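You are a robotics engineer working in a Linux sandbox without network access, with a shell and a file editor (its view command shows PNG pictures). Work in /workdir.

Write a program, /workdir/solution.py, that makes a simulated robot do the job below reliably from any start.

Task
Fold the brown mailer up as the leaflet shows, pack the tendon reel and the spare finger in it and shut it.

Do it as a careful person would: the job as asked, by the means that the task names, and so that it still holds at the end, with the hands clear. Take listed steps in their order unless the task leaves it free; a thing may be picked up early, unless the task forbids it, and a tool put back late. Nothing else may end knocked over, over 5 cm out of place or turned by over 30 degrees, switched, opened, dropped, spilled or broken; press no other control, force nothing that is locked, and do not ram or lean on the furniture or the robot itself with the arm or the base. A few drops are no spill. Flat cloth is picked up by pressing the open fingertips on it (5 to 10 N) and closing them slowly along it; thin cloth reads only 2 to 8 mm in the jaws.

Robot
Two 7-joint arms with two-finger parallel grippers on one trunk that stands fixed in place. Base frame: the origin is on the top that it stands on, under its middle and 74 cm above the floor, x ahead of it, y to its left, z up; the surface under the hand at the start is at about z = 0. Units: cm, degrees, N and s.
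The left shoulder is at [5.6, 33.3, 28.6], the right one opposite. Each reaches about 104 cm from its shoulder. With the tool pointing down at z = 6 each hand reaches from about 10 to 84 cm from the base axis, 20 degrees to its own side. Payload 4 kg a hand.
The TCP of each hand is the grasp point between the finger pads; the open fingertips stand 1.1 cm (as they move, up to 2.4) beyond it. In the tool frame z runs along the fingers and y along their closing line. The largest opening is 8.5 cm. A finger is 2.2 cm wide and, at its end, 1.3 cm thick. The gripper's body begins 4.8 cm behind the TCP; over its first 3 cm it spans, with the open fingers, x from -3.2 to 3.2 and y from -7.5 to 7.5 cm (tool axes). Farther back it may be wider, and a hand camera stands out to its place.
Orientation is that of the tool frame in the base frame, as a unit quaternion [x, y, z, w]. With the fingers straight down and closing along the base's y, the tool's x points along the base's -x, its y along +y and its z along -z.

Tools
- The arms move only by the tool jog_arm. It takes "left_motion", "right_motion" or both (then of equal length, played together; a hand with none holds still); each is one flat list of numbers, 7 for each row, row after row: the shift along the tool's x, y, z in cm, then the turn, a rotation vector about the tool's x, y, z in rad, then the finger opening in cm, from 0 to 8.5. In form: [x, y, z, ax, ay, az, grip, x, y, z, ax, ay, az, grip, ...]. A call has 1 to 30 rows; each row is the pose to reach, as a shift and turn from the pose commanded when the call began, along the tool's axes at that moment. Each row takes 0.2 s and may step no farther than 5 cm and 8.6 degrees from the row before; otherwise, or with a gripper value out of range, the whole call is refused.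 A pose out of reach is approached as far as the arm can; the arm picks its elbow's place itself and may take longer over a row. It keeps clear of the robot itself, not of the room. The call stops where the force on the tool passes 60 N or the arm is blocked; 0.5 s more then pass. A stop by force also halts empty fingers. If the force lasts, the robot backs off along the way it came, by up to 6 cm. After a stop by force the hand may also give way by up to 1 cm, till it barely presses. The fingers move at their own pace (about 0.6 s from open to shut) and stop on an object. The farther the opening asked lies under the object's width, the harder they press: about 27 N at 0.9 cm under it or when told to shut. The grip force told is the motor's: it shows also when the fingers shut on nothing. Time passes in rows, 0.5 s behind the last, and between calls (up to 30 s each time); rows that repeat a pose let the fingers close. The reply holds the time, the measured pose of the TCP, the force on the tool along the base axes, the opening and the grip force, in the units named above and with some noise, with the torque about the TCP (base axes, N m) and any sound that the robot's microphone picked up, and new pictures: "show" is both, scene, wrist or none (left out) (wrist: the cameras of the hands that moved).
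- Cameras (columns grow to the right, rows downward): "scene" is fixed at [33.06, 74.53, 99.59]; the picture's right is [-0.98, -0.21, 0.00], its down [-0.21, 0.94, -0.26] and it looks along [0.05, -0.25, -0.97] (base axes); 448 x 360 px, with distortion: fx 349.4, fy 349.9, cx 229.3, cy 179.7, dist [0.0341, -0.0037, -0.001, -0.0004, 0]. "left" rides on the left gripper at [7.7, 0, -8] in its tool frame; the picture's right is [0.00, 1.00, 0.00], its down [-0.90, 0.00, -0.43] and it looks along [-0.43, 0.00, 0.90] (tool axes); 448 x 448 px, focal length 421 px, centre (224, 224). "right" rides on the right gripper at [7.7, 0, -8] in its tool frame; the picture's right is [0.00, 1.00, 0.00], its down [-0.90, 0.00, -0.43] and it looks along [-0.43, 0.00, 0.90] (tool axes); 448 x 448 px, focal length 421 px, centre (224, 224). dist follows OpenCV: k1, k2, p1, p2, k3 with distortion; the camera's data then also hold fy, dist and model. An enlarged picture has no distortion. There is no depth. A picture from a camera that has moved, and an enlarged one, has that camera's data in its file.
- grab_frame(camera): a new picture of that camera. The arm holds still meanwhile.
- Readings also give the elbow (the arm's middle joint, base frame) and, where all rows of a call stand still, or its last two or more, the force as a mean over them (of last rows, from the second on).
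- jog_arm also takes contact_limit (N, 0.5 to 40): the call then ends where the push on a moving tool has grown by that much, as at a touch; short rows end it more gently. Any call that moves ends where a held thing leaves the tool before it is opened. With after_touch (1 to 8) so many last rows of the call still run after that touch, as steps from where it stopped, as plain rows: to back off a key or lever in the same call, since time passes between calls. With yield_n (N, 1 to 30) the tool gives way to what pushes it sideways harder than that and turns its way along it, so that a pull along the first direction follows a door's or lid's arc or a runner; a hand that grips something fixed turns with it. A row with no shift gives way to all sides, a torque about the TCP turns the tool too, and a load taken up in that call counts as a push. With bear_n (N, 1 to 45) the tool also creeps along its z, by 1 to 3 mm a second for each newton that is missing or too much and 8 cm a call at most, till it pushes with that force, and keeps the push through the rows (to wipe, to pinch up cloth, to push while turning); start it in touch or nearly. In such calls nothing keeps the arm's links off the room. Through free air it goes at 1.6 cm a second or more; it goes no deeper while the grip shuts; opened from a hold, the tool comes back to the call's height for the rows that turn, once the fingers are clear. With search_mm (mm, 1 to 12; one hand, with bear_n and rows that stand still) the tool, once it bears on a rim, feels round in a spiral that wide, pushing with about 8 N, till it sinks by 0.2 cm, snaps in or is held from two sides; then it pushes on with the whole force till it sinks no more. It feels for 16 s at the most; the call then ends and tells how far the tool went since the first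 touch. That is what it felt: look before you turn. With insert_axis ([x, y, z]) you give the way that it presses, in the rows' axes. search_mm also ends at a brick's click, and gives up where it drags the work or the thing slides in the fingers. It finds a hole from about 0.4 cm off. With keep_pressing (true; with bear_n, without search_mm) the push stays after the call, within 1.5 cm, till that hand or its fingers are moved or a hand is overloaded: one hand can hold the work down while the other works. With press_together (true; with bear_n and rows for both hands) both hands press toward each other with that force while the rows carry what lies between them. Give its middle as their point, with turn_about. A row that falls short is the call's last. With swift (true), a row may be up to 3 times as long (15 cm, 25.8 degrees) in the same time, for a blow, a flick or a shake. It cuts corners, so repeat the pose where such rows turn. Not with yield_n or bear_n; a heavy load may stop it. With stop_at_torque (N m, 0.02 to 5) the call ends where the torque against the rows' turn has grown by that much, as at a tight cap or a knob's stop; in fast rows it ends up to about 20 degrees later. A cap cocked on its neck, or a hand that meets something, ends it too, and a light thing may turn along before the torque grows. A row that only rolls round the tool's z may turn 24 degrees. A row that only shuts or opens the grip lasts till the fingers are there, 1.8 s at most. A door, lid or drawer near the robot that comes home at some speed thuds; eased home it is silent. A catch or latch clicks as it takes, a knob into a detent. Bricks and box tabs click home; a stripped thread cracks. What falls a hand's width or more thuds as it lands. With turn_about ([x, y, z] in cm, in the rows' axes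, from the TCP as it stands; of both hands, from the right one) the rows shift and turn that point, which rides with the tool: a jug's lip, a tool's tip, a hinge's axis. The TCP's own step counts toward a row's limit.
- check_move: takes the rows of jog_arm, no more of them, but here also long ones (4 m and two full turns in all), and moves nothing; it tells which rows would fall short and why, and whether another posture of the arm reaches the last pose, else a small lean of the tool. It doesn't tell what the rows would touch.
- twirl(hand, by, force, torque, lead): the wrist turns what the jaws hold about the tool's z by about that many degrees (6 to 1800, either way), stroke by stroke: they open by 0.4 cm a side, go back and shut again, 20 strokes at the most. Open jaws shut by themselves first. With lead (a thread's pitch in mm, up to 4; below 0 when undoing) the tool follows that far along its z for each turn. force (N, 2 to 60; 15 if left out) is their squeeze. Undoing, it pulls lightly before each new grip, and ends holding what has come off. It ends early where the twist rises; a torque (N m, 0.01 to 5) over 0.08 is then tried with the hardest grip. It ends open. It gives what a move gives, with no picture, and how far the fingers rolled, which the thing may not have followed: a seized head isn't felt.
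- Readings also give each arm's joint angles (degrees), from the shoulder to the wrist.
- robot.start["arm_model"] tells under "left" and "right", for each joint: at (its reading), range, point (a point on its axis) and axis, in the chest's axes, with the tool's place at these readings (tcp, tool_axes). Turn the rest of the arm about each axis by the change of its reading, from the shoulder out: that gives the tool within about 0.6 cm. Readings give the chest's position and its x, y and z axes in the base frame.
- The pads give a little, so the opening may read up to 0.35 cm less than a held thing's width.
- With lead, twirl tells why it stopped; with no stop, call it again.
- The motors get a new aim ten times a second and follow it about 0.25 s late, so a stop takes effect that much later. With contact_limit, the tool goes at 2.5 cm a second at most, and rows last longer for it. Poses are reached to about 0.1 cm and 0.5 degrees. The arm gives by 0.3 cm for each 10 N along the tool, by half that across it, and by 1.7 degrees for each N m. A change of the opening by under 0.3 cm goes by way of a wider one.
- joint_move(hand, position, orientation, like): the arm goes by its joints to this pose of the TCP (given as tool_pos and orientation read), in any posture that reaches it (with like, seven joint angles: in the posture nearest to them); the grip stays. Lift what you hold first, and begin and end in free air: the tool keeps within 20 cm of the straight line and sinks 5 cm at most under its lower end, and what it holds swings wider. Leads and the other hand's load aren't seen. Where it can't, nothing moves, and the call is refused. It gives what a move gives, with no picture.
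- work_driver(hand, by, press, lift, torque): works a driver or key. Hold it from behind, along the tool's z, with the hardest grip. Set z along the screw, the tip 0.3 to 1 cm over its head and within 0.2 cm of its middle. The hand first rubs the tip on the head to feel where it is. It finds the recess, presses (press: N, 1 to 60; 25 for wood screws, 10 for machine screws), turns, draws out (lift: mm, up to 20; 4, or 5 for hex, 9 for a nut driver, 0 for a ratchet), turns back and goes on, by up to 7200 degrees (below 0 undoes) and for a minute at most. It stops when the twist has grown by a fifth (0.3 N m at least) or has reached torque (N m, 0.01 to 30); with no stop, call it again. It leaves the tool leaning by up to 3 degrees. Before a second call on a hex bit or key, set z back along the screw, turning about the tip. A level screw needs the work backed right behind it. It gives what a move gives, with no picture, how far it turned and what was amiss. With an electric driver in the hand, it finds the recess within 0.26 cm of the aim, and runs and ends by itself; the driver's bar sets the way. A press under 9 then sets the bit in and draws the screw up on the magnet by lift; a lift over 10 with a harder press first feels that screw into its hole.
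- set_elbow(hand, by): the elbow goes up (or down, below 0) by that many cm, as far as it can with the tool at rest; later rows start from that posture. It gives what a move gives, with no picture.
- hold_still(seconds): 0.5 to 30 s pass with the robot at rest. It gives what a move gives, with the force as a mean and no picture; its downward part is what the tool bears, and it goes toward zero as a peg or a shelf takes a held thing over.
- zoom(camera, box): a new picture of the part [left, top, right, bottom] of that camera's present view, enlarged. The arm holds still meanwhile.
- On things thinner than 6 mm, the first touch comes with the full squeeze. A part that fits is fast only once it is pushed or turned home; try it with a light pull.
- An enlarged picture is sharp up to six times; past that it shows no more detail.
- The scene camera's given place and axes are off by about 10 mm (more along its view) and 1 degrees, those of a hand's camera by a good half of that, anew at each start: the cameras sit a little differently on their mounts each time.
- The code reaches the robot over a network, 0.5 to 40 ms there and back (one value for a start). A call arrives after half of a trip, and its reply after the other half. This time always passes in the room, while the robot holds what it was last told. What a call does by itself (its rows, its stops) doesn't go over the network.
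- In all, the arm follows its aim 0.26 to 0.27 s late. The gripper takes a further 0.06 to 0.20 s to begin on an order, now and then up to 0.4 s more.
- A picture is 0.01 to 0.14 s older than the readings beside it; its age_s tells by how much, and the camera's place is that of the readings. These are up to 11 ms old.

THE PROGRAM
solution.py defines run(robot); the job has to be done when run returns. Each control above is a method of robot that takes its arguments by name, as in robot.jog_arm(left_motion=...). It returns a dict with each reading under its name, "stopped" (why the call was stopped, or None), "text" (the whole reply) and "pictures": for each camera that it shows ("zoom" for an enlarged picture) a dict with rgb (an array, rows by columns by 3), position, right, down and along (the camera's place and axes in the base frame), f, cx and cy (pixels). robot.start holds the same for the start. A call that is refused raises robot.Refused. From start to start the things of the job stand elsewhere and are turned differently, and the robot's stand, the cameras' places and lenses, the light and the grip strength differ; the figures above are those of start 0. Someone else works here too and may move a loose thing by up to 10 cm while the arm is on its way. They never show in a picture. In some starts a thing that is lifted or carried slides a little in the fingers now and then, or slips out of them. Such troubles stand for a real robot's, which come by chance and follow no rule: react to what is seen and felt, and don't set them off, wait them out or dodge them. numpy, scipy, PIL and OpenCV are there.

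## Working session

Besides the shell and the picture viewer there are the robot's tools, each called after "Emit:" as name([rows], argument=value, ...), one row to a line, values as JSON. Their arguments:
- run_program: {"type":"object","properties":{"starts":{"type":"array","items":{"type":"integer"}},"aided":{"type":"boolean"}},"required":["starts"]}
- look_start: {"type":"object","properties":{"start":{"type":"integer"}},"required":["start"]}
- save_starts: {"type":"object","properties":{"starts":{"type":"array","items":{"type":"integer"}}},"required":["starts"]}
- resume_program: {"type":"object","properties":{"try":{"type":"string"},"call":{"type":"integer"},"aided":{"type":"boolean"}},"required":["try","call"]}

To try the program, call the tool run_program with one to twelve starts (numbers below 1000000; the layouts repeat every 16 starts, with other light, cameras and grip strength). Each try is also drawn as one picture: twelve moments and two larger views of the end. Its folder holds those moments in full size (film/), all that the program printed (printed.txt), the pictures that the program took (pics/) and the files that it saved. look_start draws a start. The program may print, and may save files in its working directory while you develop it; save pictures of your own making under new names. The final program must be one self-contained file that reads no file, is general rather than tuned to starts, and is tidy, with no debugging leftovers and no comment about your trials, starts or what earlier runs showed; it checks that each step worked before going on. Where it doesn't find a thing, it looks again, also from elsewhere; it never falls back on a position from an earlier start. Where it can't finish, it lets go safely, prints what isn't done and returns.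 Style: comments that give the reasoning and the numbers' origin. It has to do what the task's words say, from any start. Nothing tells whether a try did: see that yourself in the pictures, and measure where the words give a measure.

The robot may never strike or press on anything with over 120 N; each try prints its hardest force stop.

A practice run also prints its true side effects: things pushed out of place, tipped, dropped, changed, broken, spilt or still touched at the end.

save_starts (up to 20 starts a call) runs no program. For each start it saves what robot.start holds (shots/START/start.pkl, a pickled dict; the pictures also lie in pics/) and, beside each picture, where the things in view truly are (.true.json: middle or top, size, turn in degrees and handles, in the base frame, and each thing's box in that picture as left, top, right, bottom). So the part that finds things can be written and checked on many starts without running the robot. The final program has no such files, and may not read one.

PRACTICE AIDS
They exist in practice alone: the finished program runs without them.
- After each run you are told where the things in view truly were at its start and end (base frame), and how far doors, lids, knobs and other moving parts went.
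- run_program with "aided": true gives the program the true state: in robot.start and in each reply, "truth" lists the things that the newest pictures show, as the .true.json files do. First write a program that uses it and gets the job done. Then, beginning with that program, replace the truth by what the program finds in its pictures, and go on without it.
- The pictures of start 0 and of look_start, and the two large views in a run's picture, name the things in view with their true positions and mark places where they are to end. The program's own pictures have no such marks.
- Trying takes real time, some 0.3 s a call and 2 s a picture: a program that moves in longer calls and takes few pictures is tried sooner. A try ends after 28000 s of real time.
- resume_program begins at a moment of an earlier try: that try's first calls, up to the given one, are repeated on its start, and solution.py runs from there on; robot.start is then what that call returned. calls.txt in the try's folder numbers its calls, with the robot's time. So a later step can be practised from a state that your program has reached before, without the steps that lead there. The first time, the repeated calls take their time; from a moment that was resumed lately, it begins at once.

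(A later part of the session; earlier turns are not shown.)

```bash
cd /workdir; cat src/f_looking.py; sed -n 300,443p src/e_views.py
```

```text
# ---------------------------------------------------------------------------- getting about

class Flying:
    """Takes the hands through the air, past all that is known to be there."""

    def __init__(self, robot):
        self.room = Room()
        self.arms = Arms(robot, self.room)
        self.site = None                  # of the mailer
        self.seen = {}                    # its fold angles, as last seen
        self.held = None                  # (hand, hold) while it is being held
        self.random = np.random.default_rng(0)
        self.pondering_since = None       # processor time at which the search for the next flight began

    def card_dots(self):
        return raised_dots({}) if self.site is None else to_world(self.site, raised_dots(self.seen))

    def fly(self, hand, route):
        arms = self.arms
        # The route's poses are 1.5 cm apart: take longer strides except next to its ends.
        rows = [pose for k, pose in enumerate(route, 1 - len(route))
                if k % (2 if min(-k, k + len(route)) < 7 else 3) == 0]
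        arms.settle(hand)
        stopped = arms.move(hand, rows)
        there = arms.pose(hand)
        if stopped and stopped != 'out of reach':
            raise Trouble(f'the {hand} hand was stopped on its way: {stopped}')
        if norm(there.p - route[-1].p) > 1 or norm(rotvec(there.R.T @ route[-1].R)) > 0.06:
            raise Stuck(f'the {hand} hand did not get where it was sent')
        arms.raise_elbow(hand, 6.5)
        arms.settle(hand)
        if arms.is_wound_up(hand):
            raise Stuck(f'the {hand} shoulder is wound up')

    def unwind(self, hand):
        """The upper arm is upright when the tool points down 31 cm from the column and 34 cm high."""
        arms, row = self.arms, polar(hand, self.arms.pose(hand))
        for turn in (0, -15, 15, -35, 35):
            goal = picked(from_polar(hand, [[row[0] + turn, 31, 34, 0, 0, np.clip(row[5], -130, 130)]], arms.aim[hand].grip), 0)
            route = comfort(self.room, hand, stacked([goal]))[0] > 1 and self.route(hand, arms.pose(hand), goal, arms.balls(OTHER[hand]))
            if route:
                with contextlib.suppress(Stuck):
                    self.fly(hand, route)
                return arms.unwind(hand)

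    def route(self, hand, start, goal, other_balls):
        """A load is taken over the table if there is such a way: it is to land there should it slip out."""
        self.arms.refresh()
        self.pondering_since, load = self.pondering_since or time.process_time(), self.arms.loads.get(hand, ())
        routes = (air_route(self.room, hand, start, goal, other_balls, self.card_dots(), load, over_table, self.random, self.pondering_since + 25)
                  for over_table in ((True, False) if len(load) else [False]))
        return next(filter(None, routes), None)

    def try_flights(self, flights):
        """Do these (hand, goal) flights one after the other, provided that there is a way for all."""
        arms, routes = self.arms, []
        for hand, _ in flights:
            if arms.is_wound_up(hand):
                self.unwind(hand)
        poses, balls = ({hand: get(hand) for hand in HANDS} for get in (arms.pose, arms.balls))
        for hand, goal in flights:
            routes.append(self.route(hand, poses[hand], goal, balls[OTHER[hand]]))
            if routes[-1] is None:
                return False
            poses[hand], balls[hand] = goal, arm_balls(hand, *goal)[0]
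        self.pondering_since = None
        try:
            for (hand, _), route in zip(flights, routes):
                self.fly(hand, route)
        except Stuck:
            return False
        return True

    def asides(self, hand, poses):
        """A few flights that put an idle hand where the other one can take these poses, and best fly straight to them."""
        arms, mover = self.arms, OTHER[hand]
        way = from_polar(mover, np.linspace(polar(mover, arms.pose(mover)), polar(mover, picked(poses, 0)), 6), OPEN)
        there = np.concatenate([arm_balls(mover, *poses)[0], arms.balls(mover)[None]])
        wide, near = (resting_poses(self.room, hand, arms.aim[hand], avoid) for avoid in (np.concatenate([there, arm_balls(mover, *way)[0]]), there))
        return [(hand, pose) for pose in wide[:16:15] + near[:16:15]]

    def part(self):
        """Take the hands back to their own sides, once they have got in each other's way."""
        self.pondering_since = None
        homes = {hand: from_polar(hand, [(-SIGN[hand] * 30, 34, 34, 0, 0, 0)], self.arms.aim[hand].grip) for hand in HANDS}
        flights = [(hand, pose) for hand in HANDS for pose in resting_poses(
            self.room, hand, picked(homes[hand], 0), arm_balls(OTHER[hand], *homes[OTHER[hand]])[0])[:1]]
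        return self.try_flights(flights) or self.try_flights(flights[::-1])

    def rise(self):
        """Take the free hands well above the card, unless the other one is busy."""
        for hand in HANDS:
            if not (self.held or self.arms.loads) and self.arms.pose(hand).p[2] < 24:
                any(self.try_flights([aside]) for aside in self.asides(hand, stacked([self.arms.pose(OTHER[hand])])))

    def travel(self, hand, goal, then=None):
        """Fly one hand; the other one steps aside if it is in the way.

        `then` are the poses that this hand is to work through, with the other one above the card's reach.
        """
        idle, poses = OTHER[hand], stacked([goal] if then is None else some(then, min(len(then), 12)))

        def got_there():
            clear = (balls_gap(self.arms.balls(idle), ARM_RADII, arm_balls(hand, *poses)[0], ARM_RADII).min() > 3
                     and (then is None or self.arms.pose(idle).p[2] > 25))
            return ((clear and self.try_flights([(hand, goal)]))
                    or any(self.try_flights([aside, (hand, goal)]) for aside in self.asides(idle, poses)))

        return got_there() or (then is not None and self.part() and got_there())

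    def meet(self, goals):
        """Fly both hands to their goals, in whichever order leaves room."""
        orders = [[(hand, goals[hand]) for hand in order] for order in (HANDS, HANDS[::-1])]
        return (any(self.try_flights(order) for order in orders)
                or any(self.try_flights([aside, first, second]) for first, second in orders
                       for aside in self.asides(second[0], stacked([first[1]]))[::2])
                or (self.part() and any(self.try_flights(order) for order in orders)))


# ---------------------------------------------------------------------------- looking

class Looking(Flying):
    """Finds things with the hands' cameras; the fixed one is too coarse for the card's edges."""

    def __init__(self, robot):
        super().__init__(robot)
        self.lenses = {hand: Lens() for hand in HANDS}
        self.lying = {}                   # the sites of the items that are still on the table

    def view(self, hand):
        picture = self.arms.call('grab_frame', camera=hand)['pictures'][hand]
        return View(picture, robot_balls(*map(self.arms.balls, HANDS)), self.lenses[hand])

    def look_round(self, inwards):
        """Six pictures from each hand, turned round high up and this far towards the robot's middle."""
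        arms, rows, views = self.arms, {}, []
        middle = np.mean([[SHOULDER[hand], arms.pose(hand).p] for hand in HANDS], (0, 1))
        for hand in HANDS:
            pose = arms.pose(hand)
            rows[hand] = polar(hand, pose._replace(p=pose.p + inwards * unit((middle - pose.p) * [1, 1, 0])))
            rows[hand][1:5] = np.clip(rows[hand][1], 28, 44), 44, 0, 0
            arms.shift(hand, Z * max(38 - pose.p[2], 0))
            if not self.try_flights([(hand, picked(from_polar(hand, [rows[hand]], OPEN), 0))]):
                rows[hand] = polar(hand, arms.pose(hand))
        for hand, row in rows.items():
            for roll in np.arange(-150, 151, 60) * (-1 if row[5] > 0 else 1):
                goal = np.r_[row[:5], roll]
                arms.move(hand, [Pose(*pose) for pose in zip(*from_polar(hand, polar_line(row, goal)[::-4][::-1], OPEN))])
                views.append(self.view(hand))
                row = goal
            self.lenses[hand].wood = self.lenses[hand].wood or table_colour(views[-6:])
        return views

    def survey(self):
        """Find the blank, the table, the leaflet and the items."""
        views = []
        for inwards in (10, 16, -12):
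            views += self.look_round(inwards)
            site, match = find(views, card_pattern({}))
            if match > 0.5:
                self.site = fit_card(views, site, {}, calibrate=True).site
                table = find_table(views, self.site)
                leaflet, match = find(views, LEAFLET, table, None, (table.yaw, 25))
                if match > 0.5:
                    break
        else:
            raise Trouble('the blank and its leaflet were not found')
        self.room = self.arms.room = Room(table, leaflet)
        for item in LOOKS:
            self.note(item, find_item(views, item, table)[0])
        # The flat blank is a known pattern: seen from several sides, it shows how each camera sits on its mount.
        close = []
        for hand in HANDS * 3:
            close += self.look_at_card(close, [hand])
        fit = fit_card(views + close, self.site, {}, calibrate=True)
        self.site = fit.site
        self.room.set_floor(mosaic(views + close, 'floor', self.room.level_cells()) > 0)
        if fit.share < 0.75:
            self.find_card()
        for item in LOOKS:
            self.locate(item)

    def look_at(self, target, distance, hands=HANDS, unlike=(), worth=None):
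        """A list with one picture of the target, from another side than the views `unlike`; or an empty one.

        `worth` tells how many cm of travel a camera's place is worth.
        """
        worth = worth or (lambda camera: 300 * camera.sees(target + ring(5, 0)).mean())
        arms, poses, options = self.arms, looking_poses(target, distance), []
        busy = set(arms.loads) | set(self.held[:1] if self.held else ())
        for hand in set(hands) - busy:
            now, other = polar(hand, arms.pose(hand)), arms.balls(OTHER[hand])
            for k in np.nonzero(comfort(self.room, hand, poses) > 1)[0]:
                pose = picked(poses, k)
                balls = arm_balls(hand, *pose)[0]
                crowded, camera = balls_gap(balls, ARM_RADII, other, ARM_RADII) < 3, hand_camera(pose, robot_balls(balls, other))
                if not (crowded and busy):
                    novel = min([0.7 * distance] + [norm(camera.p - view.p) for view in unlike]) / distance
                    cost = norm((polar(hand, pose) - now) * POLAR_CM) + 60 * crowded
                    options.append((cost - 150 * novel - worth(camera), hand, k))
        for _, hand, k in sorted(options)[:12:2]:
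            if self.try_flights([(hand, picked(poses, k))]) if busy else self.travel(hand, picked(poses, k)):
                return [self.view(hand)]
        return []

    def look_at_card(self, unlike, hands=HANDS, names=(), wide=False):
        """A picture with many of the card's edges in it, above all those of the panels named."""
        sets = [points[shows] for points, _, shows in (card_edges(self.seen, part) for part in (PANELS, family(names)) if part)]
        sets[0] = sets[0][::3]
        middle = np.mean([(points.min(0) + points.max(0)) / 2 for points in sets], 0)

        def worth(camera):
            return sum(200 * in_sight(camera, self.site, self.seen, points).mean() for points in sets)

        for distance in (55, 46) if wide else (46, 38, 55) if 'back wall' not in self.seen else (40, 48, 33):
            views = self.look_at(to_world(self.site, middle), distance, hands, unlike, worth)
            if views:
                return views
        return []

    def find_card(self, step=None):
        """Measure the site and the folds anew, after a try at this step if one is given."""
        self.rise()
        names = step.goal if step else ()
        views = self.look_at_card([], names=names)
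        for wide, sure in ((False, SURE), (True, SURE), (True, 0.9 * SURE)):
            views += self.look_at_card(views, names=names, wide=wide)
            if not views:
                continue
            fit = read_card(views, self.site, self.seen, step)
            if fit.share < SURE:                                  # somebody may have moved it
                site = find(views, card_pattern(self.seen), self.room.table, self.site, (self.site[2], 180 if wide else 40))[0]
                fit = max(fit, read_card(views, site, self.seen, step), key=lambda fit: fit.share)
            if fit.share >= sure and fit.doubt < 0.25:
                self.site, self.seen = fit.site, fit.folds
                return
        raise Trouble('the mailer was not found again')

    def card_has_moved(self, hands=HANDS):
        """A glance from where the hands stand.  It only raises the alarm: so close up, few edges show."""
        views = [self.view(hand) for hand in hands]
        here, elsewhere = (fit_card(views, self.site, self.seen, reach) for reach in (0, 1.5))
        return here.doubt < 9 and (here.share < max(0.6, elsewhere.share - 0.1) or site_distance(here.site, self.site) > 0.6)

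    def note(self, item, site):
        """Where an item lies on the table now; None once it is taken."""
        self.lying = {other: place for other, place in {**self.lying, item: site}.items() if place is not None}
        self.mind(self.lying)

    def mind(self, items):
        """Keep clear of just these items."""
        self.room.set_things([Thing(self.lying[item], item.size) for item in items])

    def look_at_spot(self, spot, distance, unlike=(), radius=5):
        """A picture of a spot where an item may lie, from where the card hides least of it."""
        points = to_local(self.site, spot) * [1, 1, 0] + ring(radius, 1.7)
        return self.look_at(spot, distance, unlike=unlike, worth=lambda camera: 300 * in_sight(camera, self.site, self.seen, points).mean())

    def locate(self, item, near=None, insist=True):
        """Find an item close up; failing that from further off, and at last all over the table."""
        table, near = self.room.table, self.lying[item] if near is None else near
        views, spots = [], level_grid((15, 0), 75, 25).reshape(-1, 3)
        spots = spots[table.depth(spots) > 3]
        spots = [near * [1, 1, 0]] * 2 + list(spots[np.argsort(norm(spots - near * [1, 1, 0]))])
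        for spot in [None] + spots[:None if insist else 1]:
            if spot is not None:
                views += self.look_at_spot(spot, 48, views[-1:], 8)
                near, match = find_item(views[-1:], item, table) if views else (near, 0)
                if match < 0.5:
                    continue
            close = self.look_at_spot(near * [1, 1, 0], 26) or self.look_at_spot(near * [1, 1, 0], 34)
            site, match = find_item(close, item, table, near) if close else (near, 0)
            if match > 0.7:
                return self.note(item, site)
        if insist:
            raise Trouble(f'the {item.name} was not found')
    """How much of an edge (0 to 1) there is at each pixel across these edges, and the way across."""
    pixels = view.pixels(points)
    along = unit(view.pixels(further) - pixels)
    across = along @ [[0, 1], [-1, 0]]
    spots = (pixels[:, None, None] + across[:, None, None] * np.arange(-reach - 1, reach + 2)[:, None, None]
             + along[:, None, None] * np.array([-3, 0, 3])[:, None]).astype('f4').reshape(len(points), -1, 2)
    squared = 0
    for image, typical in ((view.light, 0.045), (view.red, 0.016)):           # of a plain edge, over two pixels
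        values = cv2.remap(image, spots, None, cv2.INTER_LINEAR, borderMode=cv2.BORDER_REPLICATE).reshape(len(points), -1, 3).mean(2)
        squared += ((values[:, 2:] - values[:, :-2]) / typical) ** 2
    ridge = squared / ndimage.maximum_filter1d(squared + 1e-9, 7, axis=1)     # keeps a strong edge as narrow as a weak one
    return squared / (1 + squared) * ridge ** 2, across


Fit = namedtuple('Fit', 'site folds share doubt')
MOUNT_DOUBT = np.array([0.4, 0.4, 0.6, 0.6, 0.6, 0.6])            # of a Lens.error, as the robot's data give it


def fit_card(views, site, folds, reach=1.5, calibrate=False, panels=PANELS):
    """Move the model so that its edges lie on those in the pictures.

    The unknowns are the site, the bent creases' angles and, to calibrate, the cameras' mounts.
    The site is first searched on a grid within `reach`; then all are drawn to the nearest edges,
    with a pull that narrows from round to round.  `share` is that of the model's edges that
    were found, and `doubt` how unsure the site's x and y remain.
    """
    folds = {**folds, **locked(folds)}
    bent = [name for name in panels if folds.get(name) and name not in locked(folds)]
    lenses = list(dict.fromkeys(view.lens for view in views)) if calibrate else []
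    doubts = np.concatenate([[3, 3, 6], [5.] * len(bent), *[MOUNT_DOUBT] * len(lenses)])
    first = np.concatenate([site, [folds[name] for name in bent], *[np.zeros(6)] * len(lenses)])
    values, offsets = first.copy(), np.arange(-45, 46)

    def state(values):
        for lens, error in zip(lenses, values[3 + len(bent):].reshape(-1, 6)):
            lens.error = error
        return values[:3], {**folds, **dict(zip(bent, values[3:]))}

    def measure():
        """Edge profiles, and by how many pixels each unknown moves each edge across itself."""
        moved = []
        for step in np.eye(len(values)) * 0.05:
            site, now = state(values + step)
            points = to_world(site, next(card_edges(now, panels)))
            moved.append([view.pixels(points) for view in views])
        site, now = state(values)
        points, further, shows = card_edges(now, panels)
        profiles, slopes = [np.zeros((0, len(offsets)))], [np.zeros((0, len(values)))]
        for view, there in zip(views, np.swapaxes(moved, 0, 1)):
            seen = shows & in_sight(view, site, now, points)
            if seen.any():
                here, ahead = to_world(site, points[seen]), to_world(site, further[seen])
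                profile, across = edge_profiles(view, here, ahead, offsets[-1])
                profiles.append(profile)
                slopes.append(((there[:, seen] - view.pixels(here)) * across).sum(-1).T / 0.05)
        return np.concatenate(profiles), np.concatenate(slopes)

    profiles, slopes = measure()
    if len(profiles) < 20:
        return Fit(site, folds, 0., 9.)
    # Edges that hang on unsure angles count for little in the search: their profiles are smeared.
    smear = np.hypot(norm(slopes[:, 3:] * doubts[3:]), 2)
    blurred = np.array([ndimage.gaussian_filter1d(row - row.mean(), width, mode='constant') for row, width in zip(profiles, smear)])
    steps = np.arange(-reach, reach + 0.1, 0.25)
    grid = np.array(list(itertools.product(steps, steps, steps[::2] * 3)))
    index = np.clip((grid @ slopes[:, :3].T).round().astype(int) - offsets[0], 0, len(offsets) - 1)
    values[:3] += grid[blurred[np.arange(len(blurred)), index].sum(1).argmax()]

    for widths in ((1, 0.8, 0.6), (0.45, 0.3, 0.2), (0.1, 0.05, 0, 0)):
        (profiles, slopes), change = measure(), np.zeros(len(values))
        for width in np.repeat(widths, 3):
            spread = np.hypot(width * norm(slopes[:, 3:] * doubts[3:]), 1.5 + 2 * width)
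            pull = profiles ** 2 * np.exp(-0.5 * ((offsets - (slopes @ change)[:, None]) / spread[:, None]) ** 2)
            found = pull.sum(1) / (pull.sum(1) + 0.15)
            # Neighbouring points err alike, so that each is worth a tenth of a measurement.
            weighted = slopes.T * found / spread ** 2 * 0.1
            covariance = np.linalg.inv(weighted @ slopes + np.diag(doubts ** -2.))
            change = covariance @ (weighted @ (pull @ offsets / (pull.sum(1) + 1e-9)) + (first - values) / doubts ** 2)
        values += change
    return Fit(*state(values), float((found > 0.5).mean()), float(np.sqrt(np.linalg.eigvalsh(covariance[:2, :2]).max())))


def family(names):
    """These panels and all that hang on them."""
    found = []
    for name, panel in PANELS.items():
        if name in names or panel.parent in found:
            found.append(name)
    return found


def edge_score(views, site, folds, panels):
    """By how many the points of these panels' edges that are found outnumber those that are missed."""
    (points, further, shows), score = card_edges(folds, panels), 0
    for view in views:
        seen = shows & in_sight(view, site, folds, points)
        if seen.any():
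            profile = edge_profiles(view, to_world(site, points[seen]), to_world(site, further[seen]), 3)[0]
            score += (2 * profile.max(1) - 1).sum()
    return score


def covered(view, site, folds, panels):
    """The pixels that these panels cover in a picture of a quarter the size."""
    mask = np.zeros(view.size[::-1] // 4, 'u1')
    for name in panels:
        corners = view.pixels(to_world(site, on_panel(name, PANELS[name].outline, folds)))
        cv2.fillConvexPoly(mask, np.clip(corners * 2 - 3, -9000, 9000).round().astype('i4'), 1, shift=3)
    return mask > 0


def unexplained(view, site, folds, panels):
    """For each such pixel outside these panels: its area in square cm if it shows card, else minus that."""
    card = cv2.resize(np.nan_to_num(2 * view.looks_like('card') - 1), tuple(view.size // 4), interpolation=cv2.INTER_AREA)
    return np.where(covered(view, site, folds, panels), 0, card * (4 * norm(view.p - site * [1, 1, 0]) / view.f) ** 2)


SURE = 0.8                                # of the edges have to be found for a fit to count


def read_card(views, site, folds, step=None):
    """After a try at a step: place the card by the panels that it left alone, then try all shapes of the others."""
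    moved = family(step.goal) if step else []
    rest, shapes = [name for name in PANELS if name not in moved], [folds]
    if 'back wall' in moved[:1] or 0 < folds.get('back wall', 0) < 35:
        # With that wall only just begun the card is tail-heavy, and may have rocked back onto it.
        shapes = [{**folds, 'base': angle} for angle in ((0, 7, 14, 21) if step else (0, folds['back wall']))]
    fit = None
    for shape in shapes:
        if fit is None or fit.share < 0.93:
            other = fit_card(views, site, shape, panels=rest)
            fit = other if fit is None or other.share > fit.share + 0.04 else fit
    if step is None:
        return fit

    areas = [unexplained(view, fit.site, fit.folds, rest) for view in views]

    def score(shape):
        """Edges alone would take the creases of a flat flap for a standing one; its silhouette tells them apart."""
        silhouette = sum(area[covered(view, fit.site, shape, moved)].sum() for view, area in zip(views, areas))
        return (edge_score(views, fit.site, shape, moved) + silhouette / 3
                - sum(abs(shape.get(name, 0) - folds.get(name, 0)) for name in step.goal) / 50)

    return fit_card(views, fit.site, max(step.outcomes(fit.folds), key=score), 0.5)
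```

```bash
cd /workdir; sed -n 1,340p src/b_strokes.py
```

```text
# ---------------------------------------------------------------------------- holds
# The blank weighs a quarter of a newton, so the second hand has to hold it for every bend.
# Two fingertips set apart keep it from pivoting.

Hold = namedtuple('Hold', 'kind side pose hover')


def backed_off(pose, by):
    return pose._replace(p=pose.p - pose.R[:, 2] * by)


def swivelled(pose, pivot, turn):
    return Pose(pivot + turn @ (pose.p - pivot), turn @ pose.R, pose.grip)


def press(kind, side, spot, yaw, lean, grip):
    """Both fingertips on a spot of the card; the tool leans about the line through them."""
    R = upright(yaw)
    R = leaned(R, R[:, 0], lean)
    tip = np.array(spot, float) + Z * PAD_X * abs(np.sin(np.radians(lean)))
    pose = Pose(tip - R[:, 2] * tip_z(grip), R, grip)
    return Hold(kind, side, pose, pose._replace(p=pose.p + Z * 2.5 - R[:, 2] * 2.5))


ERECT = {'back wall': 85, 'front wall': 88, 'lid': -43}     # how the box stands once its sides are locked


def on_lid_end(folds, x, camera, depth, grip=0):
    """The jaws round the tuck flap, in line with it, so deep from its free edge."""
    R = leaned(upright(camera), Y, 90 - folds['back wall'] - folds['lid'] - folds.get('tuck flap', 0))
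    return Pose(on_panel('tuck flap', (x, 21.15 + TUCK - depth), folds) - R[:, 2] * tip_z(0), R, grip)


def _holds():
    holds = []
    leans = (-38, -20, 0, 20, 35)
    # One tip on the base, behind the reach of the overbent front wall, yet far enough from the
    # back crease that lifting the wall (3 N) cannot prise the base up.
    for x, angle, turn, lean in itertools.product((-6.5, 0, 6.5), range(0, 181, 30), (-90, 90), leans):
        spot = np.array([x, 2.0, CARD]) + rot(Z, angle) @ X * 3.5
        if abs(spot[0]) <= 6.6:
            holds.append(press('base', None, spot, angle + turn, lean, 6.3))
    for side, s in SIGN.items():
        for yaw, lean in itertools.product(range(0, 360, 30), leans):
            grip = 5 + 1.8 * np.cos(np.radians(yaw)) ** 2        # the flap is wider than it is long
            holds.append(press('flap', side, (17.7 * s, 0, CARD), yaw, lean, grip))
        for yaw, lean in itertools.product((0, 180), (0, 15, 30, 45)):
            R = leaned(upright(yaw), s * X, lean)
            for x in (2.5, 4, 5.5):                               # beside the thumb notch
                pose = Pose(np.array([x * s, -HALF_Y, 3.0]) - R[:, 2] * tip_z(0), R, 0)
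                holds.append(Hold('pinch', side, pose, backed_off(Pose(pose.p - Y * 1.0, R, 5.6), 7)))
        # On top of a finished side: the tips lie across its outer edge and leave the wing room to pass.
        # Leaned further, they would squeeze the box out sideways.
        for yaw, lean, y in itertools.product((0, 180), (15, 22), (0.5, -1)):
            R = leaned(upright(yaw), s * X, lean)
            slope = R[:, 0] * np.sign(R[0, 0]) * s
            tip = np.array([(HALF_X + CARD / 2) * s, y, HEIGHT + CARD]) + slope * (PAD_X - 0.7)
            pose = Pose(tip - R[:, 2] * tip_z(5.5), R, 5.5)
            holds.append(Hold('rim', side, pose, pose._replace(p=pose.p + Z * 1.5 + s * X * 2.5)))
    for x, camera in itertools.product((-2.5, 0, 2.5), (0, 180)):  # deep enough to hold the lid itself
        holds.append(Hold('lid', None, on_lid_end(ERECT, x, camera, 6.6), on_lid_end(ERECT, x, camera, -0.4, OPEN)))
    return holds


HOLDS = _holds()


# ---------------------------------------------------------------------------- strokes
# A crease gives elastically up to 13 degrees, yields at 1 N cm for each cm of its length, and
# when let go keeps 0.56 of the largest bend.  So a flap that is to stand near 90 degrees is
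# bent to about 145.  A stroke is a list of (pose of the tool, fold angles meanwhile).

KEEPS = 0.5
TIP_CORNERS = np.array([(i * x, j * y, z) for i in (1, -1) for j in (1, -1)
                        for x, y, z in ((PAD_X, PAD_Y, 2.4), (0.8, 1.4, 1.85))])


def low_corner(R, out, grip=0):
    """From the TCP to the lowest point of the fingertips' side that faces against `out`."""
    across = int(np.argmax(abs(out @ R[:, :2])))
    half = np.array([PAD_X, grip / 2 + PAD_Y])
    corner = -half * np.sign(R[2, :2].round(3))
    corner[across] = -half[across] * np.sign(out @ R[:, across])
    return R @ np.append(corner, tip_z(grip))


def pushing(name, flat, folds, R):
    """The shut fingers just touching the outer face of a panel at a point of it."""
    normal = -placement(name, folds)[0][:, 2]
    corners = TIP_CORNERS @ R.T
    height = corners @ normal
    weights = np.exp((height.min() - height) / 0.35)             # hands over smoothly between corners
    offset = weights @ corners / weights.sum()
    return Pose(on_panel(name, flat, folds, 0) - offset + normal * (offset @ normal - height.min()), R, 0)


# A flat flap is started by friction on its free edge.  Long flaps bow under that push; `top` is
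# the shape that the first lift ends in, `rest` what the creases keep of it, and `ride` how far
# above the fingertip the edge then lies.
Lift = namedtuple('Lift', 'panel out reach push top rest ride')
LIFTS = {'front wall': Lift('front wall', -Y, HALF_Y + HEIGHT, 12, {'front wall': 40}, {'front wall': 17}, 1.5),
         'back wall': Lift('tuck flap', Y, HALF_Y + HEIGHT + LID + TUCK, 4.5,
                           {'back wall': 8, 'lid': 37, 'tuck flap': 8}, {'back wall': 0, 'lid': 10, 'tuck flap': 1}, 2.4)}
SHOVEL = 28                               # with the pads' friction angle of 31 degrees, the push may be anywhere from level to steep


def swung(lift, folds, inward=0.):
    """From a flat flap's free edge to a point of its outer face, `inward` from that edge."""
    name, reach = lift.panel, lift.reach - inward
    while PANELS[name].crease > reach:
        name = PANELS[name].parent
    return on_panel(name, lift.out[:2] * reach, folds, 0) - lift.out * lift.reach


def first_lift(lift, touching, folds):
    """The poses that start a flat flap: over the table beside its edge, on it, at the edge, and up."""
    beside = touching.p + lift.out * 1.3
    return [(touching._replace(p=p), folds) for p in (beside + Z * 3.5, beside, touching.p, touching.p + swung(lift, lift.top))]


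def is_begun(lift, folds):
    """Whether the free edge is high enough to ride on the finger without a first lift."""
    return swung(lift, {**folds, 'base': 0})[2] > lift.ride + 0.7


def wall_stroke(name, folds, x, camera, sideways, forward):
    """Raise the front or the back wall by its free edge and overbend it.

    A fingertip pressed against the edge takes it along an arc by friction.  Once the flap is
    steep, the tip pushes its face.  The back wall is led by the far end of the lid.  That end
    only stays pressed to the finger while the lid's crease keeps yielding, so its arc spirals in.
    A level push would bend the lid alone: until the wall is well up, the finger leans back like a shovel.
    """
    lift, front = LIFTS[name], name == 'front wall'
    furthest, prebent = 143 if front else 122, np.clip(folds.get('lid', 0) - 14, 0, 16)
    rest = {**folds, **({name: 74} if front else {name: 56, 'lid': 20 + round(prebent / 2)})}

    def touching(forward):
        R = leaned(leaned(upright(camera), X, sideways), -lift.out, forward)
        return Pose(lift.out * lift.reach + X * x - low_corner(R, lift.out), R, 0)

    def bowed(angle):
        if front:
            return {name: angle}
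        return {name: angle, 'lid': np.interp(angle, [0, 9, 25, 45, 65, 100], [10, 29, 36, 40, 40, 34]) + prebent * ramp(angle, 130, 30),
                'tuck flap': np.interp(angle, [0, 9, 50, 70], [1, 6, 6, 2])}

    def at(shape, preload=0., rising=True):
        slope = sum(shape.values())
        lean = np.interp(slope, [15, 38, 80, 125], [forward, -SHOVEL, -SHOVEL, 0]) * rising if not front else forward
        pose, steep = touching(lean), ramp(slope, 80 + lean, 95 + lean)
        p = pose.p + swung(lift, shape, preload * (1 - steep) + lift.ride * steep) + pose.R[:, 2] * lift.ride * (1 - steep)
        return pose._replace(p=p + Z * 0.2 * steep), {**folds, **shape}

    begun = is_begun(lift, folds)
    first = {part: folds.get(part, 0) for part in lift.rest} if begun else lift.rest
    shapes = map(bowed, np.arange(20, furthest, 7) if front else [1.5, 3, 5, 7, *np.arange(9, furthest, 5)])
    shapes = itertools.dropwhile(lambda shape: swung(lift, shape)[2] < swung(lift, first)[2], shapes)
    path = [at(first, -3.5)] * 4 if begun else first_lift(lift, touching(forward), folds)
    path += [at(first, -1.0)] * 3 + [at(first)]
    path += [at(shape, 0.1 * ramp(shape[name], 65, 40)) for shape in shapes] + [at(bowed(furthest))] * 5
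    for angle in np.arange(furthest - 8, 61 if front else 33, -8):
        pose, shape = at(bowed(angle), rising=False)
        path.append((pose, shape if angle > rest[name] else rest))
    return path + [(pose._replace(p=pose.p + lift.out + Z * 5), rest)]


def upright_stroke(folds, side, camera, bite):
    """Set the back wall upright and the lid leaning back, out of the hands' way.

    A leaning wall holds its ears too high for the sides to roll over them.  The jaws use the lid
    as a push rod on the wall.  They take it aslant at a corner, where the palm passes the tuck
    flap and the tips get well beyond its crease; `bite` is the hand's slant and the tips' place.
    """
    slant, x, y = bite
    R = leaned(upright(camera), X * SIGN[side], slant)
    rest = {**folds, 'back wall': 88, 'lid': -43, 'left back ear': -46, 'right back ear': -46}

    def at(wall, lid, grip=0, further=0.):
        now = {**folds, 'back wall': wall, 'lid': lid}
        along = leaned(R, Y, 90 - wall - lid)
        return Pose(on_panel('lid', (x * SIGN[side], y), now) + along[:, 2] * (further - tip_z(0)), along, grip), now

    # A low wall is drawn up first.  The lid's crease is bent on meanwhile: its moment does the
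    # work, where a mere pull would lift the base.
    first = folds['back wall'], folds['lid']
    knots = [(first[0] + 11, first[1] + 11), (60, first[1] + 14), (78, 2)] if first[0] < 48 else [(70, 2)]
    knots = np.array([knot for knot in (*knots, (90, -18), (150, -60)) if knot[0] > first[0] + 8])
    path = [at(*first, OPEN, further) for further in (-8, -5, -2.5, 0)] + [at(*first, grip) for grip in (6, 4, 2, 0, 0, 0, 0)]
    path += [at(wall, np.interp(wall, [first[0], *knots[:, 0]], [first[1], *knots[:, 1]])) for wall in range(first[0] + 5, 147, 5)]
    path += [at(*state) for state in ((150, -60), (165, -75), (150, -66), (138, -60), (126, -54), (114, -48), (106, -45))]
    path += [at(106, -45, grip) for grip in (2, 4, 6, OPEN, OPEN)]
    return path + [(at(106, -45, OPEN, further)[0], rest) for further in (-4, -8)]


EAR_KNOTS = (-46, -15, 20, 70, 166)


def ear_stroke(name, folds, yaw, leans):
    """Push an ear round its upright crease with the shut fingers, almost flat against its wall.

    It then rests square.  One that stuck out would ride up the rising side and lay its wall back.
    `leans` lists the hand's turn and its lean (outwards, away from the box) at EAR_KNOTS.
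    """
    out, back = PANELS[name].out, 'back' in name
    away, furthest, rest = (Y if back else -Y), 166, 88

    def at(angle, pressing=True):
        late = ramp(angle, 0, 70)                                 # by then the knuckles have to clear the walls
        flat = (out[0] * (EAR_X + 4.2 - 1.0 * late), away[1] * (HALF_Y + 3.3 + 0.8 * late))
        now = {**folds, name: angle}
        if pressing and back:                                     # the free wall gives under the push
            now['back wall'] += np.cos(np.radians(angle)) * (6 if angle < 90 else 14)
        turn, outwards, further = (np.interp(angle, EAR_KNOTS, part) for part in np.transpose(leans))
        lean = out * outwards + away * further
        R = leaned(upright((yaw + turn) * out[0]), lean + 1e-9, norm(lean))
        return pushing(name, flat, now, R), {**now, name: angle if pressing else max(angle, rest)}

    start = min(folds.get(name, 0), 0)
    panel = placement(name, {**folds, name: start})[0]
    behind = at(start, False)[0]
    behind = behind._replace(p=behind.p - panel[:, 2] * 1.3)
    easing = [at(angle, False) for angle in range(furthest - 14, rest - 20, -14)]
    return ([(behind._replace(p=behind.p + panel @ out * 3 + out + Z), folds), (behind, folds)]
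            + [at(angle) for angle in [*range(start, 30, 7), *range(35, furthest, 11)] + [furthest] * 5]
            + easing + [(backed_off(easing[-1][0], 5), easing[-1][1])])


def square_stroke(folds, side, camera, lean):
    """Folding the back ears lays their wall back.  A fingertip on top of one draws it square again."""
    name, R = f'{side} back ear', leaned(upright(camera), X * SIGN[side], lean)

    def at(share, up=0.):
        now = {**folds, **{part: folds[part] + share * (angle - folds[part]) for part, angle in (('back wall', 93), (name, 95))}}
        corner = on_panel(name, (SIGN[side] * (EAR_X + 2.3), 10.9), now)
        return Pose(corner - Y * 0.5 * share + Z * up - R[:, 2] * tip_z(0), R, 0), now

    path = [at(0, 4), at(0, 1)] + [at(share) for share in np.linspace(0, 1, 9)] + [at(1, 1.2)]
    return path + [(at(1, 4)[0], {**folds, 'back wall': 89, name: 88})]


SIDE_PARTS = ('outer wall', 'wall top', 'inner wall', 'front ear', 'back ear')


def side_folds(side, folds, raised, rolled):
    """The outer wall pushes the ears in as it rises.  Of the double crease, the first one yields first."""
    ears = {f'{side} {end} ear': max(folds[f'{side} {end} ear'], raised) for end in ('front', 'back')}
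    inner = max(min(0.4 * rolled, 14), rolled - 90)
    return {**folds, **ears, f'{side} outer wall': raised, f'{side} wall top': rolled - inner, f'{side} inner wall': inner}


STANDS = 78                               # an outer wall stays above this angle only if its tab holds it


def locked(folds):
    """The angles of the sides that stand, and of the ears inside them."""
    return {f'{side} {part}': 90 for side in SIGN for part in SIDE_PARTS if folds.get(f'{side} outer wall', 0) > STANDS}


def astride(R, out, x, y, height, grip):
    """The jaws closing along `out`, with the outer finger's pad at x and the tips at a height."""
    low = low_corner(R, out, grip)
    return Pose(out * (x - grip / 2) + Y * (y - low[1]) + Z * (height - low[2]), R, grip)


def side_point(side, folds, inward=0.):
    """Distance from the middle and height of a point on an inner wall's outer face."""
    point = on_panel(f'{side} inner wall', (SIGN[side] * (SIDE_END - inward), 0), folds, 0)
    return point[0] * SIGN[side], point[2]


SIDE_TILT = 3.5                           # lifts a flat side's edge 1.8 cm off the table


def side_stroke(side, folds, y, camera, lean):
    """Raise a side's outer wall, while the holder tilts the card so that a finger gets below its edge.

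    The double crease above the wall is only half as strong as its own, so a push on the free edge
    raises the inner wall instead.  That serves as a handle: the jaws shut on it and pull it up.
    """
    out, R, grip = SIGN[side] * X, leaned(upright(camera), Y, lean), 6.8
    below = 1.2                                                   # the tip, under the edge

    def edge(raised, rolled):
        return side_point(side, side_folds(side, folds, raised, rolled))

    def at(x, height, opening, raised, rolled):
        return astride(R, out, x, y, height, opening), side_folds(side, folds, raised, rolled)

    def lifting(rolled, away=0., up=0.):
        """At first the hand leans outwards, which keeps its inner finger above the outer wall."""
        x, z = edge(0, rolled)
        pose, now = at(x + away, z + up - below, grip, 0, rolled)
        return swivelled(pose, out * x + Z * z, rot(np.cross(Z, out), 18 * ramp(rolled, 40, 10))), now

    path = [lifting(0, 1.2, 5), lifting(0, 1.2), lifting(0)] + [lifting(rolled, -0.1) for rolled in range(2, 47, 4)]
    (x, z), (shut_x, shut_z) = edge(0, 46), edge(0, 90)
    centre, depth = shut_x - CARD / 2, shut_z - (z - below)
    for share in (0.2, 0.4, 0.6, 0.8, 1, 1, 1, 1):
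        opening = grip * (1 - share)
        path.append(at((x - grip / 2) * (1 - share) + centre * share + opening / 2, z - below, opening, 0, 45 + 45 * share))
    for raised in [*range(6, 91, 6), 90, 90, 90]:
        x, z = edge(raised, 90 - raised)
        path.append(at(x - CARD / 2, z - depth, 0, raised, 90 - raised))
    path += [at(x + 0.8 * opening, z - depth, opening, 90 - 6 * opening, 6 * opening) for opening in (1.7, 3.4, 5.1, grip, grip)]
    return path + [at(x + 0.8 * grip, z + 1.5, grip, 40, 36)]


def roll_stroke(side, folds, y, camera, lean):
    """Roll a raised side's inner wall over the ears and squeeze until its tab clicks home.

    One finger of the half open jaws leads the inner wall over.  By then the other one has come
    down outside the outer wall, and shutting the jaws finishes the fold.
    """
    out, R, grip = SIGN[side] * X, leaned(upright(camera), Y, lean), 4.6

    def leading(raised, rolled, away=0.):
        now = side_folds(side, folds, raised, rolled)
        x, z = side_point(side, now, 2.3)
        slope = np.radians(raised + rolled)
        shoulder = max(0.68 * np.sin(slope) + 0.55 * np.cos(slope), 0) / max(np.sin(slope), 0.5)
        return astride(R, out, x + shoulder + away + PAD_Y + grip, y, z, grip), now

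    def squeezing(opening, height, slack, rolled):
        x = HALF_X + CARD / 2 + slack - max(0.84 - opening, 0) / 2
        return astride(R, out, x, y, height, opening), side_folds(side, folds, 90, rolled)

    def shoving(raised, tilt, opening, away=0.):
        """Leaned outwards, which lifts the inner finger, the outer one pushes the outer wall."""
        tip = on_panel(f'{side} outer wall', (SIGN[side] * (HALF_X + 5.2), y), {f'{side} outer wall': raised}, -0.2) + out * away
        pose = astride(R, out, tip @ out, y, tip[2], opening)
        return swivelled(pose, tip, rot(np.cross(Z, out), tilt)), side_folds(side, folds, raised, bent)

    risen, bent = folds[f'{side} outer wall'], folds[f'{side} wall top'] + folds[f'{side} inner wall']
    if bent < 65:
        first = min(risen, 40), min(bent, 36)
        path = [leading(*first, 2)] + [leading(*state) for state in (
            *np.linspace(first, (40, 36), 3), (45, 38), (50, 40), (54, 44), (58, 49), (62, 55), (65, 62), (68, 69), (70, 76), (72, 83), (74, 90), (75, 97), (77, 103))]
        path += [squeezing(grip, 5.8, 1.2, 96), squeezing(grip, 5.4, 0.6, 100)]
```

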